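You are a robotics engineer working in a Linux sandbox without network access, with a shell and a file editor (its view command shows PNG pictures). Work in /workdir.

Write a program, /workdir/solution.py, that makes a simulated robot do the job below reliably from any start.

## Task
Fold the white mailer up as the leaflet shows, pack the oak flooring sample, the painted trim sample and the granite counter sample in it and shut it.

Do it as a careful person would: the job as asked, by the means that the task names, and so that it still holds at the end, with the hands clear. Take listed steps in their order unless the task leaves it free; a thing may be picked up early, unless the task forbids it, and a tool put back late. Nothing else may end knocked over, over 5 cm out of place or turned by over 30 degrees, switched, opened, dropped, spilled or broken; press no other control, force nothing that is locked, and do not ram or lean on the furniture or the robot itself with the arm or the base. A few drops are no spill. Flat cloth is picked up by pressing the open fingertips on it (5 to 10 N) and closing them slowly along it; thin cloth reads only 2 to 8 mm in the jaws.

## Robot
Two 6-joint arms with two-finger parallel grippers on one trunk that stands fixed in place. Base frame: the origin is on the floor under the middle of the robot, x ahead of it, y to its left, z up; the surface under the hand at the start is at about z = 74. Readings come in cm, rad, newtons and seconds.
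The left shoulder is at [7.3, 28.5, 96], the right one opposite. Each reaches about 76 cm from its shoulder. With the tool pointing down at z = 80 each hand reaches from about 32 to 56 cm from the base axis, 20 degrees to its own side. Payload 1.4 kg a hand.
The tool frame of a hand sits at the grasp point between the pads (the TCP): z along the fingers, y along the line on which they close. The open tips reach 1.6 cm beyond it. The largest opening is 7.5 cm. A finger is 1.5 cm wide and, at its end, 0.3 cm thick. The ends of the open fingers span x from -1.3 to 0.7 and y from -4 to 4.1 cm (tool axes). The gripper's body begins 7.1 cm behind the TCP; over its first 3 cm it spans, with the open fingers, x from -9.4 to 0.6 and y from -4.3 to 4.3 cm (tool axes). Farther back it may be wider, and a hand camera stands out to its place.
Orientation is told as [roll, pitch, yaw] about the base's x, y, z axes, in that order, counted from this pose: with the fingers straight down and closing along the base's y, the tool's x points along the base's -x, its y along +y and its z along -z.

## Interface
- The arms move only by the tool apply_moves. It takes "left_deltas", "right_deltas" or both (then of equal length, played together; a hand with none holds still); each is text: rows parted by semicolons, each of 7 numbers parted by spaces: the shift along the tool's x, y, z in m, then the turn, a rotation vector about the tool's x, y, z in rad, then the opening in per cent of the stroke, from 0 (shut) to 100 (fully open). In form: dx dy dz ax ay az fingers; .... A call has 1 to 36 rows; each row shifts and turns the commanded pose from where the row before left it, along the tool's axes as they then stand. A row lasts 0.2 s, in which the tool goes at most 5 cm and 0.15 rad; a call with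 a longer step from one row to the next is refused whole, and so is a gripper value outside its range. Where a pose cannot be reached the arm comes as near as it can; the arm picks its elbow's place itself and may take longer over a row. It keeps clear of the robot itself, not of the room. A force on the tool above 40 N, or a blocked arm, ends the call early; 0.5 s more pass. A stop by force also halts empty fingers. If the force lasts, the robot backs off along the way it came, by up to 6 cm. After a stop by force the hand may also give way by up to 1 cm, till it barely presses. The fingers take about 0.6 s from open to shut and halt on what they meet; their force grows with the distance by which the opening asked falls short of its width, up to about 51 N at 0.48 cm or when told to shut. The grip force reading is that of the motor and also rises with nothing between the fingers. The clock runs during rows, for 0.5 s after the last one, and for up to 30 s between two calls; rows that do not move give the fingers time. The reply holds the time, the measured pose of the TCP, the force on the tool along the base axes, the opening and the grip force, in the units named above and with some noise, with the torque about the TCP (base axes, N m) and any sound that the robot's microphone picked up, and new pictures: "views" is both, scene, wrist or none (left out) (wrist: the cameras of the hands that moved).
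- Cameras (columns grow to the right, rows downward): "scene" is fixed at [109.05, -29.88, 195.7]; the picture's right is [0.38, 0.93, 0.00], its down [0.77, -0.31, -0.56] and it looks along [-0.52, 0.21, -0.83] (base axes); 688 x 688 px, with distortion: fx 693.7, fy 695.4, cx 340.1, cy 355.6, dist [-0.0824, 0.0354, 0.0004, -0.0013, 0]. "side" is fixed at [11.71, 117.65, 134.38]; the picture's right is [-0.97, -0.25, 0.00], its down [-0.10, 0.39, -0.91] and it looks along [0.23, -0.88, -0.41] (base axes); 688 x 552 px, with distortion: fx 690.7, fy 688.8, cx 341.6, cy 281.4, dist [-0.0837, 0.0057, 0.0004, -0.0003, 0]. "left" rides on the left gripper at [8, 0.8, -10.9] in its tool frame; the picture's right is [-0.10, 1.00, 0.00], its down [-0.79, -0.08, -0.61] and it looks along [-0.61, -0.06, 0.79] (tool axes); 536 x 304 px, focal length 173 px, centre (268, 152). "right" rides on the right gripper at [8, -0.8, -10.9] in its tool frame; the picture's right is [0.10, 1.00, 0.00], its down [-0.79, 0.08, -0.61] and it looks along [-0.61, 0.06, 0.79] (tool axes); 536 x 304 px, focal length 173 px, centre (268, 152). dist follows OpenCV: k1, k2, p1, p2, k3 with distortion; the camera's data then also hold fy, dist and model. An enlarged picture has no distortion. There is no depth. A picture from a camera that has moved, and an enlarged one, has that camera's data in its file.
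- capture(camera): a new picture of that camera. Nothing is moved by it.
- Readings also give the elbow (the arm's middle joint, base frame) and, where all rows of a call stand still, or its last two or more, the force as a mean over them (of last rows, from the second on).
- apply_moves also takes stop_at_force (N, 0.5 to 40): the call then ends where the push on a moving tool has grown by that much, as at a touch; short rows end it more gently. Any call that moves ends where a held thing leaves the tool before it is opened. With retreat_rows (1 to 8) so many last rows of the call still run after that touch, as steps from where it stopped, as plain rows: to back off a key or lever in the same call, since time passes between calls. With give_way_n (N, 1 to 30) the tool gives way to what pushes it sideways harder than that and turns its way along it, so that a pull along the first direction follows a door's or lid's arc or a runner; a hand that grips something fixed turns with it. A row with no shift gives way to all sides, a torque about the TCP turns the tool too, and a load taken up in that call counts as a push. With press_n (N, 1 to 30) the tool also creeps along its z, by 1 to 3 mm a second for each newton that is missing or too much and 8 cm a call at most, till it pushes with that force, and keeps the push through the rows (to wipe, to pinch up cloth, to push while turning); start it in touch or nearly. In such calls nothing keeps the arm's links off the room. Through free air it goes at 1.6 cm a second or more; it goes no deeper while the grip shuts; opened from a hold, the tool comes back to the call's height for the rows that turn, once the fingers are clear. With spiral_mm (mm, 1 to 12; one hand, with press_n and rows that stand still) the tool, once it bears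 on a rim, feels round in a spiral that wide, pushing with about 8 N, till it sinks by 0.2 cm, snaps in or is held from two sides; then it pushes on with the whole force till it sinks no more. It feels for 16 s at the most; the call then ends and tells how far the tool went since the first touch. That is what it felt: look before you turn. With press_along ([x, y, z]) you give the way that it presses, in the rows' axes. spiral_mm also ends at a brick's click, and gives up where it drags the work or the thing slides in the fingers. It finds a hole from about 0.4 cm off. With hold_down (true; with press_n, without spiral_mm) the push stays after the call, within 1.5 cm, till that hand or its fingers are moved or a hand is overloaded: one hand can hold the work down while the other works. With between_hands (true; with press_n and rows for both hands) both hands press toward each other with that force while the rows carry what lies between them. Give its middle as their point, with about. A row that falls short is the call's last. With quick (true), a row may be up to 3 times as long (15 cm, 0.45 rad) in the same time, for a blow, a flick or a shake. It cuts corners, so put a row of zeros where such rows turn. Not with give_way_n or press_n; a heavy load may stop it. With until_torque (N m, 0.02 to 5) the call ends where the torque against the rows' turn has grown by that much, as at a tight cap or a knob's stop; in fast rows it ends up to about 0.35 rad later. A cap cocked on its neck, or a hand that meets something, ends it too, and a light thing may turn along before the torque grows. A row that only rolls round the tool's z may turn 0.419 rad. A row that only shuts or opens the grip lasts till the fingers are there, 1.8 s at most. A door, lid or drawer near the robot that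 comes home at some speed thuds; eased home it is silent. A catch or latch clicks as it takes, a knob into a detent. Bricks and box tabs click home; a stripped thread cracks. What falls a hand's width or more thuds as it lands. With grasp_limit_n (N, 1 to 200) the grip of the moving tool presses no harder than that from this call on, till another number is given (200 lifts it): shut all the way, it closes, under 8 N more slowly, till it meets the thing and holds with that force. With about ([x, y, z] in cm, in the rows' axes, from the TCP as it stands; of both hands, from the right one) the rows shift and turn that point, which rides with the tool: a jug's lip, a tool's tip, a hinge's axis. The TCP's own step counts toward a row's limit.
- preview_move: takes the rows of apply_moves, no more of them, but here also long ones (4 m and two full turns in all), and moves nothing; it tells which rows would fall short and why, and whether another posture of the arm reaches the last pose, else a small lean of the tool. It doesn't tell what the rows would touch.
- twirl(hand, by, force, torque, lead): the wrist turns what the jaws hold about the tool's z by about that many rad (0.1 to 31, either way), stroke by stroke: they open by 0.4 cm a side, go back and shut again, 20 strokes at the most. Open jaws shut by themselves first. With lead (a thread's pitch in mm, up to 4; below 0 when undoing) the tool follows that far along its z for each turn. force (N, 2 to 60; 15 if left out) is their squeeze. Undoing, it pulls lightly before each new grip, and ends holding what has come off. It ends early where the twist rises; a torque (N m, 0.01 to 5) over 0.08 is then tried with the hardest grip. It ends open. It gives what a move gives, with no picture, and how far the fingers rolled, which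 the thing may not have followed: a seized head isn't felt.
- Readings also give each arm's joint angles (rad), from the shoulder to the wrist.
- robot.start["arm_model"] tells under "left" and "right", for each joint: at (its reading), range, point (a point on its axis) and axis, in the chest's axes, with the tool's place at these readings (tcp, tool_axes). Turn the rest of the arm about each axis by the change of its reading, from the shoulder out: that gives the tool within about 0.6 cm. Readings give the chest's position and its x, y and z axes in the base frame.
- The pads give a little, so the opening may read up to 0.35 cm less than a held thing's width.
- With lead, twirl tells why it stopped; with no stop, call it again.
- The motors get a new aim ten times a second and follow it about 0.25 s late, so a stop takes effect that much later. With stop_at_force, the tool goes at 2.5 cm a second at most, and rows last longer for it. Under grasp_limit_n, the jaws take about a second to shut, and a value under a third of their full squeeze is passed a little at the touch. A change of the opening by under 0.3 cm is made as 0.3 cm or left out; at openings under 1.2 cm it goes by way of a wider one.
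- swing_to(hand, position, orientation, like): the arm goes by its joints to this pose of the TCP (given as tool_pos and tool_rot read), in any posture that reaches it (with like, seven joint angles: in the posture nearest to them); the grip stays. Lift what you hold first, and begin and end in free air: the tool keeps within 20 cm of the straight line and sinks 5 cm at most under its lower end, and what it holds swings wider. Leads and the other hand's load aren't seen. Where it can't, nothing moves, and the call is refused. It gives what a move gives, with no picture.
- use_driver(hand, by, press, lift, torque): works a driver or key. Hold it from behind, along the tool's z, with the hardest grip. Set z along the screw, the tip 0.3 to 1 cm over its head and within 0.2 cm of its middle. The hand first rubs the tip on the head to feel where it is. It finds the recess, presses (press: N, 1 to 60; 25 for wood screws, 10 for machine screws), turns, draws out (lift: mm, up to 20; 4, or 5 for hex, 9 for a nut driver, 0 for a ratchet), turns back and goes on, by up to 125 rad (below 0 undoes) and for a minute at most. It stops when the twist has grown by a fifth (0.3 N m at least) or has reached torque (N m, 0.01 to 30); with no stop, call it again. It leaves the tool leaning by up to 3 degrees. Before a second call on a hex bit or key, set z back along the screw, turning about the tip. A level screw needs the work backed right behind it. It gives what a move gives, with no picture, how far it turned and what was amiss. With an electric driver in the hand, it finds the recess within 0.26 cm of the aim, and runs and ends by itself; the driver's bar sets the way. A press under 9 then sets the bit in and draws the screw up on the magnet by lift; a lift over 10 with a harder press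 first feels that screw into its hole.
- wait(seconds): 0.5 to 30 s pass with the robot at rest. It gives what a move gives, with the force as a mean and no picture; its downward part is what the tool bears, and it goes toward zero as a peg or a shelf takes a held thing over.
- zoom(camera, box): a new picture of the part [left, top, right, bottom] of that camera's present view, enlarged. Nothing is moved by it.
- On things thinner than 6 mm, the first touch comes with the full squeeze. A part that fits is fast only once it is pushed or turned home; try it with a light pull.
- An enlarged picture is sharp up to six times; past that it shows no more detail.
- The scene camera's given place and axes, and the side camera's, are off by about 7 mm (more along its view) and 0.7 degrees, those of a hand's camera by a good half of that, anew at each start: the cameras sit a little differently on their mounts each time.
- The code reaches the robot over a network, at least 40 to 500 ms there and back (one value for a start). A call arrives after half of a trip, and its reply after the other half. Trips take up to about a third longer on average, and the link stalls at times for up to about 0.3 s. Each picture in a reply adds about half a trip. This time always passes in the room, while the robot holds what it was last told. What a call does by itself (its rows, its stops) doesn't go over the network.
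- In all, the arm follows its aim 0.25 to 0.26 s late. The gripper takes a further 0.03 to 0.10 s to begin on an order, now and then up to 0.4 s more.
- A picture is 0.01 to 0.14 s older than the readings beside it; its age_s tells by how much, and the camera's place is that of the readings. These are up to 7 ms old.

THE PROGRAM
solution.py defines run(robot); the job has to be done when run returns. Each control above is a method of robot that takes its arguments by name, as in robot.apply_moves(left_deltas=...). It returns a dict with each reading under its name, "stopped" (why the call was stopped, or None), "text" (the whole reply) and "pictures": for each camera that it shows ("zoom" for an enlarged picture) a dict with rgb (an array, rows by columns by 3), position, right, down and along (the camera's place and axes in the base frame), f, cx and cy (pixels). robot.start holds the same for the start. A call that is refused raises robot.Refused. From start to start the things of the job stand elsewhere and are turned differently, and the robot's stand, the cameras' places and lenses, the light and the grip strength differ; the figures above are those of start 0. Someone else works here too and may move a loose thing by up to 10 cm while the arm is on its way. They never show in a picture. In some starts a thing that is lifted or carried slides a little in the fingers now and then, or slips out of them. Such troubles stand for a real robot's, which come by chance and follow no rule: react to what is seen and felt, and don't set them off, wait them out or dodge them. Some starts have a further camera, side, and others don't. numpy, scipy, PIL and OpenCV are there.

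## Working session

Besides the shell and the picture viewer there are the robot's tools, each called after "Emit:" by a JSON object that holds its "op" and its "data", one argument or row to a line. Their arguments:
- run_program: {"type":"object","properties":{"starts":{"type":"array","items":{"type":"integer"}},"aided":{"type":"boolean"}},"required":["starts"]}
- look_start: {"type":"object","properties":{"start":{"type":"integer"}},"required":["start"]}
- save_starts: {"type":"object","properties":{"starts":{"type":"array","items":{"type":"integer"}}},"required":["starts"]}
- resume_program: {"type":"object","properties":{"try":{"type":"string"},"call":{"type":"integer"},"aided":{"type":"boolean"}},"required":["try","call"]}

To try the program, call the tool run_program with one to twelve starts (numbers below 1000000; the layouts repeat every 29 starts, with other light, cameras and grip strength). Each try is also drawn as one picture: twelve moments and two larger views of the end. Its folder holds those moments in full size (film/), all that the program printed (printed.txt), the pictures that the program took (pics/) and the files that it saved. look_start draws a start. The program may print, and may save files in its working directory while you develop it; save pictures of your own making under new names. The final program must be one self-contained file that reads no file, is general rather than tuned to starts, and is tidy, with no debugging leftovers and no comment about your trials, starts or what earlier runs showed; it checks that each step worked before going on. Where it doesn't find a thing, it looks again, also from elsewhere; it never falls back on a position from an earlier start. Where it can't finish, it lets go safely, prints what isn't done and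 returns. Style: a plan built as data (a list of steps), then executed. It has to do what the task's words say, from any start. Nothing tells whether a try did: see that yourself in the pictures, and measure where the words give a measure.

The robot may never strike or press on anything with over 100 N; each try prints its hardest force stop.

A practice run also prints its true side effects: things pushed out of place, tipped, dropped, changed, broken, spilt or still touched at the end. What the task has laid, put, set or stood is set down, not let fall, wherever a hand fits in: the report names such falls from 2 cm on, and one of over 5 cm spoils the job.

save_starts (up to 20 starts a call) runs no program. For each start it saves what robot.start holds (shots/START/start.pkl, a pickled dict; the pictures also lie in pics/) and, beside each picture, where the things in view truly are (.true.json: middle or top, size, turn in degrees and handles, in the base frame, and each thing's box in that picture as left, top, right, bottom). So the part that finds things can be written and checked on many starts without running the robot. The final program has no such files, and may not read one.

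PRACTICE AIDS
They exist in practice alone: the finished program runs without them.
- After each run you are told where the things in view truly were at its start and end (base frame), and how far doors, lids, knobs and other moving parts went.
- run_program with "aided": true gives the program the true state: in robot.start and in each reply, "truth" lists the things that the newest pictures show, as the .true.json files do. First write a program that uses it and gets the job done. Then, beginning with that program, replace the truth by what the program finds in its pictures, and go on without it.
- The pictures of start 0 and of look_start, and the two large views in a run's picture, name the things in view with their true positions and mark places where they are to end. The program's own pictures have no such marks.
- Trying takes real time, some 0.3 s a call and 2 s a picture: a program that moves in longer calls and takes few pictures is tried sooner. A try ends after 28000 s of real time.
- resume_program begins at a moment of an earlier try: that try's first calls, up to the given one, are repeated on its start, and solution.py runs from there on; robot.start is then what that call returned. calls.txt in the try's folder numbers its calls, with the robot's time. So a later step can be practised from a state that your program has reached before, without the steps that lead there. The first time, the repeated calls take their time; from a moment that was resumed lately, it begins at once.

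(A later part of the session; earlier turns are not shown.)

```bash
cd /workdir; wc -l solution.py dev/src/*.py dev/exp/e20.py dev/exp/head.py
```

```text
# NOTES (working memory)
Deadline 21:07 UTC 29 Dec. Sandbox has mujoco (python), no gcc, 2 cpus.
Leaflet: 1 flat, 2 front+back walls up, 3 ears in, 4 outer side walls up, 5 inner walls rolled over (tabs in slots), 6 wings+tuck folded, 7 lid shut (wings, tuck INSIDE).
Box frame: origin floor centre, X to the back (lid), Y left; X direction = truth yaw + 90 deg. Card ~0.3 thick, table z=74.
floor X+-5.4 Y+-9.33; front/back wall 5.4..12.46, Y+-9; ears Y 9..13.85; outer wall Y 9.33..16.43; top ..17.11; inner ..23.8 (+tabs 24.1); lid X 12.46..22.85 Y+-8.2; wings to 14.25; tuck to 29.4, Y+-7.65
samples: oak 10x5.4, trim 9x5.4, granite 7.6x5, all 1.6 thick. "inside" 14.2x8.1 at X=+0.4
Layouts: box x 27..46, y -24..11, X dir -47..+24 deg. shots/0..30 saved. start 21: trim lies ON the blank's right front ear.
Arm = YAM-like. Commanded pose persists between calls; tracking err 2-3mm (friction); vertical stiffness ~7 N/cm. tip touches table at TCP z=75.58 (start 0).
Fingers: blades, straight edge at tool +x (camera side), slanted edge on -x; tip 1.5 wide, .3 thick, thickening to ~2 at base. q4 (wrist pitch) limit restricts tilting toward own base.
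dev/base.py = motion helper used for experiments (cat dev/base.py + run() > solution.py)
REAL SIM IS SLOW: ~8 s real per sim s + ~4.5 min overhead per run. log to log.txt not print (reply echoes prints). dev/last.sh shows log+montage (pics/m.png)
Friction-lift of flat flap edge w/ fingertip works up to ~20deg w/ 4-8N preload (lateral arm stiffness ~2.7N/cm, deadband .5cm), then slips; crease elastic at <=8deg, k~0.8 Ncm/deg per 10.5cm. Holding with 12N slid at ~9N push.
Starts in one run_program call run IN PARALLEL (>=4). Reply costs ~1.5k tokens per start. dev/lg.sh RUN shows log; dev/mont.py RUN 'pattern' cols width -> pics/m.png
Friction lift WORKS with open jaws, INNER pad face of outer finger, tool tilt 10deg toward flap, N=7.5N radial + 2.5N tangential, hold hand ~22N (ear to 83deg, inner wall to 68). Outer face of closed fingers slipped at 22deg.
Crease set: 83->40, 68->33, 22->8.5, 6->0.4; peak moment at ~15deg then softens. When a row is 'out of reach' the commanded pose resets (must resync).
Run 009: ear set: 70->33,118->59,154->78,172->92 (1s), 172 held +5s ->103 (CREEP). inner wall 154/top 26 -> 82/10 (inner yields first, top little). Over-bend by pushing with closed tip along arc r=3.6..5 works.
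Single-point hold: blank PIVOTS if push line misses the hold point (start 24).
data: runs/009_start3/prev.pkl (previews), runs/009_start10/pics.pkl (hand cam pics), runs/009_*/log.pkl (cmd vs readings)
  817 solution.py
  109 dev/src/10_model.py
  179 dev/src/20_arm.py
   26 dev/src/30_truth.py
  140 dev/src/40_hands.py
  292 dev/src/50_steps.py
   18 dev/exp/e20.py
   53 dev/exp/head.py
 1634 total
```

```bash
cd /workdir/dev; cat src/10_model.py src/20_arm.py src/30_truth.py src/40_hands.py
```

```text
"""Folds the white mailer, packs the three samples in it and shuts it.

Lengths are in cm, forces in N. The mailer's frame has its origin on the table under the middle
of its floor, X toward the lid and Y to the left. Moves are written for the left side and
mirrored for the right one.
"""
import re
from collections import namedtuple

import cv2
import numpy as np
from scipy.spatial.transform import Rotation

X, Y, Z = np.eye(3)
LEFT, RIGHT = 1, -1
SIDES = (LEFT, RIGHT)
NAME = {LEFT: "left", RIGHT: "right"}
TABLE = 74.0
CARD = 0.3


class Trouble(Exception):
    """A step did not come out as it should."""


def vec(*parts):
    return np.array(parts, float)


def unit(v):
    return v / np.linalg.norm(v)


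def cos(degrees):
    return np.cos(np.radians(degrees))


def sin(degrees):
    return np.sin(np.radians(degrees))


def cross(a, b):
    return np.array([a[1] * b[2] - a[2] * b[1], a[2] * b[0] - a[0] * b[2], a[0] * b[1] - a[1] * b[0]])


def rotation(vector):
    return cv2.Rodrigues(np.asarray(vector, float))[0]


def rotvec(matrix):
    return Rotation.from_matrix(matrix).as_rotvec()


def about(axis, degrees):
    return rotation(np.radians(degrees) * axis)


def wrapped(degrees, period=360):
    return (degrees + period / 2) % period - period / 2


# ---------------------------------------------------------------- the blank

Panel = namedtuple("Panel", "parent hinge axis outline")


def cut_blank():
    """The flat blank's panels, parents first; a positive angle about `axis` folds a panel up."""
    def both_halves(half):
        return half + [(x, -y) for x, y in half[::-1]]

    panels = {
        "floor": (None, (0, 0), Z, both_halves([(-5.4, 9.33), (5.4, 9.33)])),
        "front wall": ("floor", (-5.4, 0), Y, both_halves([(-5.4, 9), (-12.46, 9)])),
        "back wall": ("floor", (5.4, 0), -Y, both_halves([(5.4, 9), (12.46, 9)])),
        "lid": ("back wall", (12.46, 0), -Y, both_halves([(12.46, 8.2), (22.85, 8.2)])),
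        "tuck": ("lid", (22.85, 0), -Y,
                 both_halves([(22.85, 7.65), (27.5, 7.65), (28.45, 7.4), (29.15, 6.7), (29.4, 5.75)])),
    }
    ear = [(5.75, 9), (12.2, 9), (12.15, 11.5), (10.7, 13.85), (6.1, 13.85), (5.75, 13.5)]
    wing = [(12.85, 8.2), (22.3, 8.2), (20.2, 14.25), (17.3, 14.2), (15.5, 13), (14, 11.5), (13, 9.5)]
    for side in SIDES:
        own = NAME[side] + " "
        for name, parent, outline in (
                ("front ear", "front wall", [(-x, y) for x, y in ear]),
                ("back ear", "back wall", ear),
                ("outer wall", "floor", [(-5.55, 9.33), (5.55, 9.33), (5.55, 16.43), (-5.55, 16.43)]),
                ("wall top", own + "outer wall", [(-5.2, 16.43), (5.2, 16.43), (5.2, 17.11), (-5.2, 17.11)]),
                ("inner wall", own + "wall top", [(-5.15, 17.11), (5.15, 17.11), (4.85, 23.8), (-4.85, 23.8)]),
                ("wing", "lid", wing)):
            panels[own + name] = (parent, (0, side * outline[0][1]), side * X, [(x, side * y) for x, y in outline])
    return {name: Panel(parent, vec(*hinge, CARD / 2), axis, np.array([(x, y, CARD / 2) for x, y in outline]))
            for name, (parent, hinge, axis, outline) in panels.items()}


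PANELS = cut_blank()
CREASES = [name for name in PANELS if name != "floor"]


def panel_frames(angles):
    """Each panel's rotation and shift from its flat place, given the creases' angles in degrees."""
    frames = {"floor": (np.eye(3), np.zeros(3))}
    for name in CREASES:
        panel = PANELS[name]
        turn, (parent_turn, parent_shift) = about(panel.axis, angles[name]), frames[panel.parent]
        frames[name] = (parent_turn @ turn, parent_turn @ (panel.hinge - turn @ panel.hinge) + parent_shift)
    return frames


# ---------------------------------------------------------------- the arms

DOWN = np.diag([-1.0, 1.0, -1.0])
FINGERTIP = vec(0, 0, 1.6)
FULL_GAP = 7.5

Key = namedtuple("Key", "position turn gap push pace")
Key.__doc__ = "A TCP pose with the jaws' gap, the force that the fingertips exert and the cm per row on the way there."


class Arm:
    """Kinematics and joint springs of one arm, and what it was last told."""

    UPPER, FORE, KINK, WRIST, TOOL = 26.4, 25.224, 0.2402, 7.41, vec(4.43, 0, 16.61)
    LOW = vec(-2.58, -1.535, 0.035, -1.535, -1.535, -2.059)
    HIGH = vec(2.58, 2.059, 3.054, 1.535, 1.535, 2.059)
    STIFFNESS = vec(7000, 6900, 6300, 1570, 1280, 1120)
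    FRICTION = vec(30, 70, 65, 14, 12, 7)

    def __init__(self, side, reply):
        self.side, self.name, self.base = side, NAME[side], vec(6, 30 * side, 96)
        self.offset = np.zeros(6)
        self.trim = np.zeros(6)
        self.lead = np.zeros(6)
        self.read(reply)
        self.take_over(self.gap)
        if np.linalg.norm(rotvec(self.told[1] @ DOWN)) < 0.04:
            self.told = (self.told[0], DOWN)

    def read(self, reply):
        self.reading = (np.array(reply[self.name + "_tool_pos"], float),
                        Rotation.from_euler("xyz", reply[self.name + "_tool_rot"]).as_matrix() @ DOWN)
        self.joints = self.solve(*self.reading)[0]
        self.gap = reply[self.name + "_gripper_width"]
        self.force = np.array(reply[self.name + "_force"], float)

    def take_over(self, gap):
        """Goes on from where the arm stands."""
        self.told = self.reading
        self.key = Key(*self.pose(), gap, np.zeros(3), 3)
        self.aim = self.joints + self.offset

    def fall_back(self, before, after, lack):
        """Goes on from a row that ended so many cm short."""
        (position, turn), self.key, self.aim = after
        step = position - before[0][0]
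        self.told = (position - step * min(1, lack / (np.linalg.norm(step) + 1e-9)), turn)

    def pose(self):
        return self.chain(self.joints + self.offset)[:2]

    def chain(self, q):
        """The TCP's position and turn, and a point on each joint's axis with that axis."""
        out = vec(np.cos(q[0]), np.sin(q[0]), 0)
        across = vec(-out[1], out[0], 0)

        def ray(angle):
            return np.sin(angle) * out + np.cos(angle) * Z

        shoulder = self.base + 2 * out
        elbow = shoulder + self.UPPER * ray(q[1])
        pitch = elbow + self.FORE * ray(q[1] + q[2] - self.KINK)
        link, yaw_axis = ray(q[1:4].sum()), ray(q[1:4].sum() + np.pi / 2)
        wrist = pitch + self.WRIST * link
        z = np.cos(q[4]) * link + np.sin(q[4]) * cross(yaw_axis, link)
        x = np.cos(q[5]) * yaw_axis + np.sin(q[5]) * cross(z, yaw_axis)
        turn = np.column_stack([x, cross(z, x), z])
        return (wrist + turn @ self.TOOL, turn, np.array([self.base, shoulder, elbow, pitch, wrist, wrist]),
                np.array([Z, across, across, across, yaw_axis, z]))

    def solve(self, position, turn):
        """The joint angles of a pose, and by how many rad they keep off the nearest limit."""
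        wrist, z = position - turn @ self.TOOL - self.base, turn[:, 2]
        swing = np.arctan2(wrist[1], wrist[0])
        out = vec(np.cos(swing), np.sin(swing), 0)
        yaw = -np.arcsin(np.clip(z @ vec(-out[1], out[0], 0), -1, 1))
        dip = np.arctan2(z @ out, z[2]) % (2 * np.pi)
        yaw_axis = np.cos(dip) * out - np.sin(dip) * Z
        roll = np.arctan2(turn[:, 0] @ cross(z, yaw_axis), turn[:, 0] @ yaw_axis)
        far, high = wrist @ out - 2 - self.WRIST * np.sin(dip), wrist[2] - self.WRIST * np.cos(dip)
        span = np.hypot(far, high)
        bend = np.arccos(np.clip((span ** 2 - self.UPPER ** 2 - self.FORE ** 2) / (2 * self.UPPER * self.FORE), -1, 1))
        lift = np.arctan2(far, high) - np.arctan2(self.FORE * np.sin(bend), self.UPPER + self.FORE * np.cos(bend))
        q = vec(swing, lift, bend + self.KINK, dip - lift - bend - self.KINK, yaw, roll)
        return q, min((q - self.LOW).min(), (self.HIGH - q).min(), (self.UPPER + self.FORE - span) / 10)

    def torques(self, q, push):
        position, turn, points, axes = self.chain(q)
        return np.cross(axes, position + turn @ FINGERTIP - points) @ push

    def row(self, key):
        """The row that brings the true hand to the key, allowing for soft joints and their friction."""
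        q, margin = self.solve(key.position, key.turn)
        if margin < 0 and not getattr(self, 'warned', 0): self.warned = 1; log('      IK', self.name, np.round(q, 2), '%.2f' % margin)
        slack = self.FRICTION / self.STIFFNESS
        self.lead = np.clip(self.lead + q - self.aim, -slack, slack)
        order = q - self.offset + self.trim + self.lead + self.torques(q, key.push) / self.STIFFNESS
        position, turn = self.chain(np.clip(order, self.LOW + 0.01, self.HIGH - 0.01))[:2]
        shift, spin = self.told[1].T @ (position - self.told[0]), rotvec(self.told[1].T @ turn)
        shift, spin = (np.round(v * min(1, most / (np.linalg.norm(v) + 1e-9)), 5)
                       for v, most in ((shift / 100, 0.049), (spin, 0.148)))
        self.told = (self.told[0] + self.told[1] @ shift * 100, self.told[1] @ rotation(spin))
        self.key, self.aim = key, q
        return " ".join("%.5f" % v for v in (*shift, *spin)) + " %.1f" % min(100, 100 * key.gap / FULL_GAP)

    def between(self, keys):
        """One key for each row on straight lines through the keys."""
        rows, last = [], self.key
        for key in keys:
            spin = rotvec(last.turn.T @ key.turn)
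            count = int(max(1, *np.ceil([np.linalg.norm(key.position - last.position) / key.pace - 1e-6,
                                         np.linalg.norm(spin) / 0.13, np.linalg.norm(key.push - last.push) / 6,
                                         abs(key.gap - last.gap) / 2.6])))
            for share in np.arange(1, count + 1) / count:
                position, gap, push = (a + (b - a) * share for a, b in (
                    (last.position, key.position), (last.gap, key.gap), (last.push, key.push)))
                rows.append(Key(position, last.turn @ rotation(spin * share), gap, push, key.pace))
            last = key
        return rows

    def swing(self, start, end):
        """Keys from one pose to another by the joints."""
        a, b = self.solve(start.position, start.turn)[0], self.solve(end.position, end.turn)[0]
        coarse = [self.chain(q)[:2] for q in np.linspace(a, b, 9)]
        count = int(1 + 8 * max(max(np.linalg.norm(p - q) / 4.2, np.linalg.norm(rotvec(r.T @ s)) / 0.125)
                                for (p, r), (q, s) in zip(coarse, coarse[1:])))
        return [Key(*self.chain(a + (b - a) * share)[:2], start.gap + (end.gap - start.gap) * share, end.push, 4.5)
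                for share in np.arange(1, count + 1) / count]


class Rig:
    """Plays keys on the two arms."""

    def __init__(self, robot):
        self.robot, self.reply = robot, robot.start
        self.arms = {side: Arm(side, robot.start) for side in SIDES}

    def take(self, reply):
        self.reply = reply
        for arm in self.arms.values():
            arm.read(reply)
        return reply

    def move(self, paths, **options):
        """Plays a list of keys on each of the given sides, together."""
        rows = {side: self.arms[side].between(keys) for side, keys in paths.items()}
        count = max(map(len, rows.values()))
        rows = {side: keys + keys[-1:] * (count - len(keys)) for side, keys in rows.items()}
        for first in range(0, count, 36):
            deltas, trail = {}, {}
            for side, keys in rows.items():
                arm = self.arms[side]
                trail[side], texts = [(arm.told, arm.key, arm.aim)], []
                for key in keys[first:first + 36]:
                    texts.append(arm.row(key))
                    trail[side].append((arm.told, arm.key, arm.aim))
                deltas[NAME[side] + "_deltas"] = ";".join(texts)
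            reply = self.take(self.robot.apply_moves(**deltas, **options))
            if reply["stopped"]:
                for side in rows:
                    self.arms[side].take_over(self.arms[side].key.gap)
                raise Trouble(reply["stopped"])
            short = re.findall(r"(left|right) hand out of reach.*?row (\d+).*?short by ([\d.]+) cm", reply["text"])
            if short:
                row = min(int(number) for _, number, _ in short)
                for side in rows:
                    lack = sum(float(cm) for name, _, cm in short if name == NAME[side])
                    self.arms[side].fall_back(trail[side][row - 1], trail[side][row], lack)
                raise Trouble("the %s hand fell short" % short[0][0])

    def settle(self, side):
        """In free air, takes up what the arm lacks to its key."""
        arm = self.arms[side]
        arm.trim = np.clip(arm.trim + 0.8 * (arm.aim - arm.joints - arm.offset), -0.05, 0.05)

    def wait(self, seconds):
        self.take(self.robot.wait(seconds=seconds))


import os
SHOOT=('slid','rocked','straddled','right off','front ear','released','ear lifted','ear folded','inner lifted','over ear','left off','back held','outer up','clamped','side let go','gripped','over box','packed','lid held','tuck folded','lid let go','wings let go','by lid','end')
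class Eyes:
    """Stand-in for vision: reads the truth."""
    def __init__(self, rig):
        self.rig=rig; self.angle={n:0. for n in CREASES}; self.place=np.zeros(3); self.n=0; self.shown={}; self.samples={}; self.note(rig.reply)
    def note(self,r):
        for t in r.get('truth') or []:
            n=t['name']
            if n=='white mailer': self.tilt=t.get('tilt') or 0; h=wrapped(t['yaw']+90); self.place=vec(*(np.array(t['centre'][:2])-5.4*(1-cos(self.tilt))*vec(cos(h),sin(h))),h)
            elif 'now' in t and n.startswith('white mailer'): self.angle[n[13:].replace('lid wing','wing').replace('tuck flap','tuck')]=t['now']
            elif 'sample' in n: self.samples[n]=t
    def look(self,tag='',at=(0,0,4),rad=24):
        R=self.rig.robot
        if hasattr(R,'snap'): self.note(self.rig.take(R.wait(.3))); R.snap(tag)
        else:
            name='side' if 'side' in R.start['pictures'] else 'scene'; cam=R.start['pictures'][name]
            P=vec(*self.place[:2],TABLE)+about(Z,self.place[2])@vec(*at)-cam['position']; u,v=vec(P@cam['right'],P@cam['down'])/(P@cam['along'])*cam['f']+[cam['cx'],cam['cy']]; r=rad*cam['f']/np.linalg.norm(P); H,W=cam['rgb'].shape[:2]
            if tag in SHOOT:
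                for c in ('left','right'): self.note(R.capture(camera=c))
            if tag in ('back held','side let go','wings let go','end'): self.note(R.capture(camera='scene'))
            o=R.zoom(camera=name,box=[int(max(0,u-r)),int(max(0,v-r*H/W)),int(min(W,u+r)),int(min(H,v+r*H/W))]); self.note(o)
            im=o['pictures']['zoom']['rgb'][...,::-1].copy(); cv2.putText(im,'%d %s'%(self.n,tag),(3,22),0,.8,(0,255,255),2); cv2.imwrite('s%02d.png'%self.n,im); self.n+=1
        if tag not in os.environ.get("QUIET","").split(","): log('%d %-12s t%.0f'%(self.n-1,tag,self.rig.reply['t']),np.round(self.place,1),'tilt %.0f'%self.tilt,' '.join('%s=%.0f'%(''.join(w[0] for w in n.split()) if ' ' in n else n,a) for n,a in self.angle.items() if abs(a-self.shown.get(n,0))>1.5 and not self.shown.update({n:a})),*([] if hasattr(R,'snap') else ['\n        ']+['%s tip %s gap %.2f F %s'%(NAME[s][0],np.round(about(Z,-self.place[2])@(a.pose()[0]+a.pose()[1]@FINGERTIP-vec(*self.place[:2],TABLE)),1),a.gap,np.round(a.force)) for s,a in self.rig.arms.items()]))


# ---------------------------------------------------------------- moves in the mailer's frame

def tool(heading=0, lean=0, bank=0):
    """A turn of the left tool: about the vertical, then fingers forward, then fingers toward its right."""
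    return about(Z, heading) @ about(Y, -lean) @ about(X, -bank) @ DOWN


def sided(side, name):
    return NAME[side] + " " + name


class Hands:
    """The moves that the steps are made of."""

    def __init__(self, rig, eyes):
        self.rig, self.eyes = rig, eyes

    def frame(self, side, place=None):
        """The matrix and origin that take the mailer's frame, mirrored for the right side, to the base."""
        x, y, heading = self.eyes.place if place is None else place
        return about(Z, heading) @ np.diag([1, side, 1]), vec(x, y, TABLE)

    def key(self, side, at, turn, gap=0, finger=0, push=(0, 0, 0), pace=3, place=None):
        """The key with the fingertips' middle (or the pad of finger +1 or -1) at a point."""
        axes, origin = self.frame(side, place)
        position = origin + axes @ (vec(*at) - turn @ (FINGERTIP + finger * gap / 2 * Y))
        return Key(position, axes @ turn @ np.diag([1, side, 1]), gap, axes @ vec(*push), pace)

    def tip(self, side, finger=0):
        """Where the fingertips have got to."""
        arm, (axes, origin) = self.rig.arms[side], self.frame(side)
        position, turn = arm.pose()
        return axes.T @ (position + turn @ (FINGERTIP + side * finger * arm.gap / 2 * Y) - origin)

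    def move(self, side, *keys, **options):
        self.rig.move({side: keys}, **options)

    def route(self, side, key, height=9):
        """Keys that go up to the height, swing over and come down to the key."""
        arm = self.rig.arms[side]
        start, end = (k._replace(position=vec(*k.position[:2], max(k.position[2], TABLE + height + 1.6)),
                                 push=np.zeros(3), pace=4) for k in (arm.key, key))
        return [arm.key._replace(push=np.zeros(3))] * 2 * bool(arm.key.push.any()) + [start] + arm.swing(start, end) + [key]

    def reach(self, keys, height=9):
        """Brings the hands to keys in free air."""
        paths = {side: self.route(side, key, height) for side, key in keys.items()}
        if len(paths) == 2:
            shifts = [key.position[1] - self.rig.arms[side].key.position[1] for side, key in keys.items()]
            behind = RIGHT if sum(shifts) > 0 else LEFT
            paths[behind] = [self.rig.arms[behind].key] * int(min(6, abs(sum(shifts)) / 4)) + paths[behind]
        self.rig.move(paths)
        for side in keys:
            self.rig.settle(side)

    def rest_key(self, side):
        return self.key(side, (-4, 25, 13), tool(-30, 15), FULL_GAP)

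    def rest(self, *sides):
        self.reach({side: self.rest_key(side) for side in sides})

    def let_go(self, side, gap, away):
        """Eases off where the hand stands, opens it and takes it away."""
        arm = self.rig.arms[side]
        key = Key(*arm.pose(), arm.key.gap, np.zeros(3), 3)
        self.move(side, key, key._replace(gap=gap), key._replace(gap=gap),
                  key._replace(gap=gap, position=key.position + self.frame(side)[0] @ away))

    @staticmethod
    def moved(key, start, end):
        """The key as it lies once the mailer has gone from one place to another."""
        turn = about(Z, end[2] - start[2])
        return key._replace(position=vec(*end[:2], 0) + turn @ (key.position - vec(*start[:2], 0)), turn=turn @ key.turn)

    def carry(self, sides, place):
        """Takes the mailer to a place with the hands that grip it."""
        start = self.eyes.place
        self.rig.move({side: [self.moved(self.rig.arms[side].key, start, on)._replace(push=-3 * Z, pace=1.2)
                              for on in np.linspace(start, place, 5)[1:]] for side in sides})
        self.eyes.look('carried')

    def press_keys(self, side, at, turn, force):
        """The keys above a point of the flat card, on it and pressing on it."""
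        return (self.key(side, (*at, 2.5), turn), self.key(side, (*at, 0), turn, pace=1.3),
                self.key(side, (*at, CARD), turn, push=-force * Z))

    def arrive(self, side, key, hold, height=9):
        """Brings one hand to a key in free air, and the other down on the blank unless it is there already."""
        held = self.rig.arms[-side].key
        if held.push.any() and np.linalg.norm(held.position - hold[-1].position) < 1.2:
            self.reach({side: key}, height)
        else:
            self.reach({side: key, -side: hold[0]}, height)
            self.move(-side, *hold[1:])

    def lift_edge(self, side, hinge, width, start, top, turn, hold, drag):
        """Presses a pad against a side flap's edge and takes it up, while the other hand holds the blank."""
        def ray(angle):
            return vec(0, cos(angle), sin(angle))

        def key(at, **more):
            return self.key(side, at, turn, 5.5, 1, **more)

        press, rise = 8, width * sin(start)
        overlap = np.clip(rise - 0.4, 0, 1.3)
        edge = vec(*hinge, 0) + width * ray(start) + overlap * turn[:, 2]
        self.arrive(side, key(edge + 1.2 * Y + (2.2 + overlap) * Z), hold)
        if rise > 0.7:
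            self.move(side, key(edge + 1.2 * Y, pace=1.3), key(edge, pace=0.8))
            angles, down = np.arange(start, top, 7), 0
        else:
            down = 4
            self.move(side, key(edge + 1.2 * Y - 0.2 * Z, pace=1.3), key(edge + 1.2 * Y, push=-3 * Z),
                      key(edge, push=-down * Z, pace=0.8), *(key(edge, push=-share * press * Y - down * Z) for share in (0, 0.5, 1)))
            log('      pre', np.round(self.tip(side, 1) - edge, 2), 'F', (self.frame(side)[0].T @ self.rig.arms[side].force).round(0))
            edge = self.tip(side, 1) - max(0, (self.tip(side, 1) - edge)[1] - 0.3) * Y
            angles = [a for a in (0, 0.25, 0.5, 1, 2, 4, 7, 10, *range(18, 90, 10)) if a < top]
        centre = edge - width * ray(start * (not down))
        keys = [key(centre + width * ray(angle), pace=0.5 if angle < 30 else 0.9,
                    push=np.interp(angle, (0, 0.5, 1, 2, 10), (-0.6 * down, -0.4 * down, -0.1 * down, 0, drag)) * ray(angle + 90)
                    - np.interp(angle, (20, 60), (press, 3)) * ray(angle)) for angle in (*angles, top)]
        end = centre + width * ray(top)
        self.move(side, *keys, key(end), key(end + 0.5 * Y + (2 + overlap) * Z, pace=1.5))

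    def crease(self, side, hinge, flat, normal, radius, turn, start, end, dwell, force, overlap=0):
        """Keys that push a flap round its hinge with the shut fingers, keep it there and let it come back.

        While the flap is too low for the tips to get under it, its edge lies `overlap` up the fingers.
        """
        def key(angle, push, pace=1.4):
            ray, onward = cos(angle) * flat + sin(angle) * normal, cos(angle) * normal - sin(angle) * flat
            at = hinge + radius * ray - 0.6 * onward
            if overlap and turn[:, 2] @ onward < 0:
                at = at + overlap * (ray + turn[:, 2])
            return self.key(side, at, turn, push=push * onward, pace=pace)

        keys = [key(angle, force) for angle in np.linspace(start, end, 2 + int((end - start) / 20))]
        return keys + keys[-1:] * round(dwell / 0.2) + [key(end - 20, 0), key(end - 40, 0)]
```

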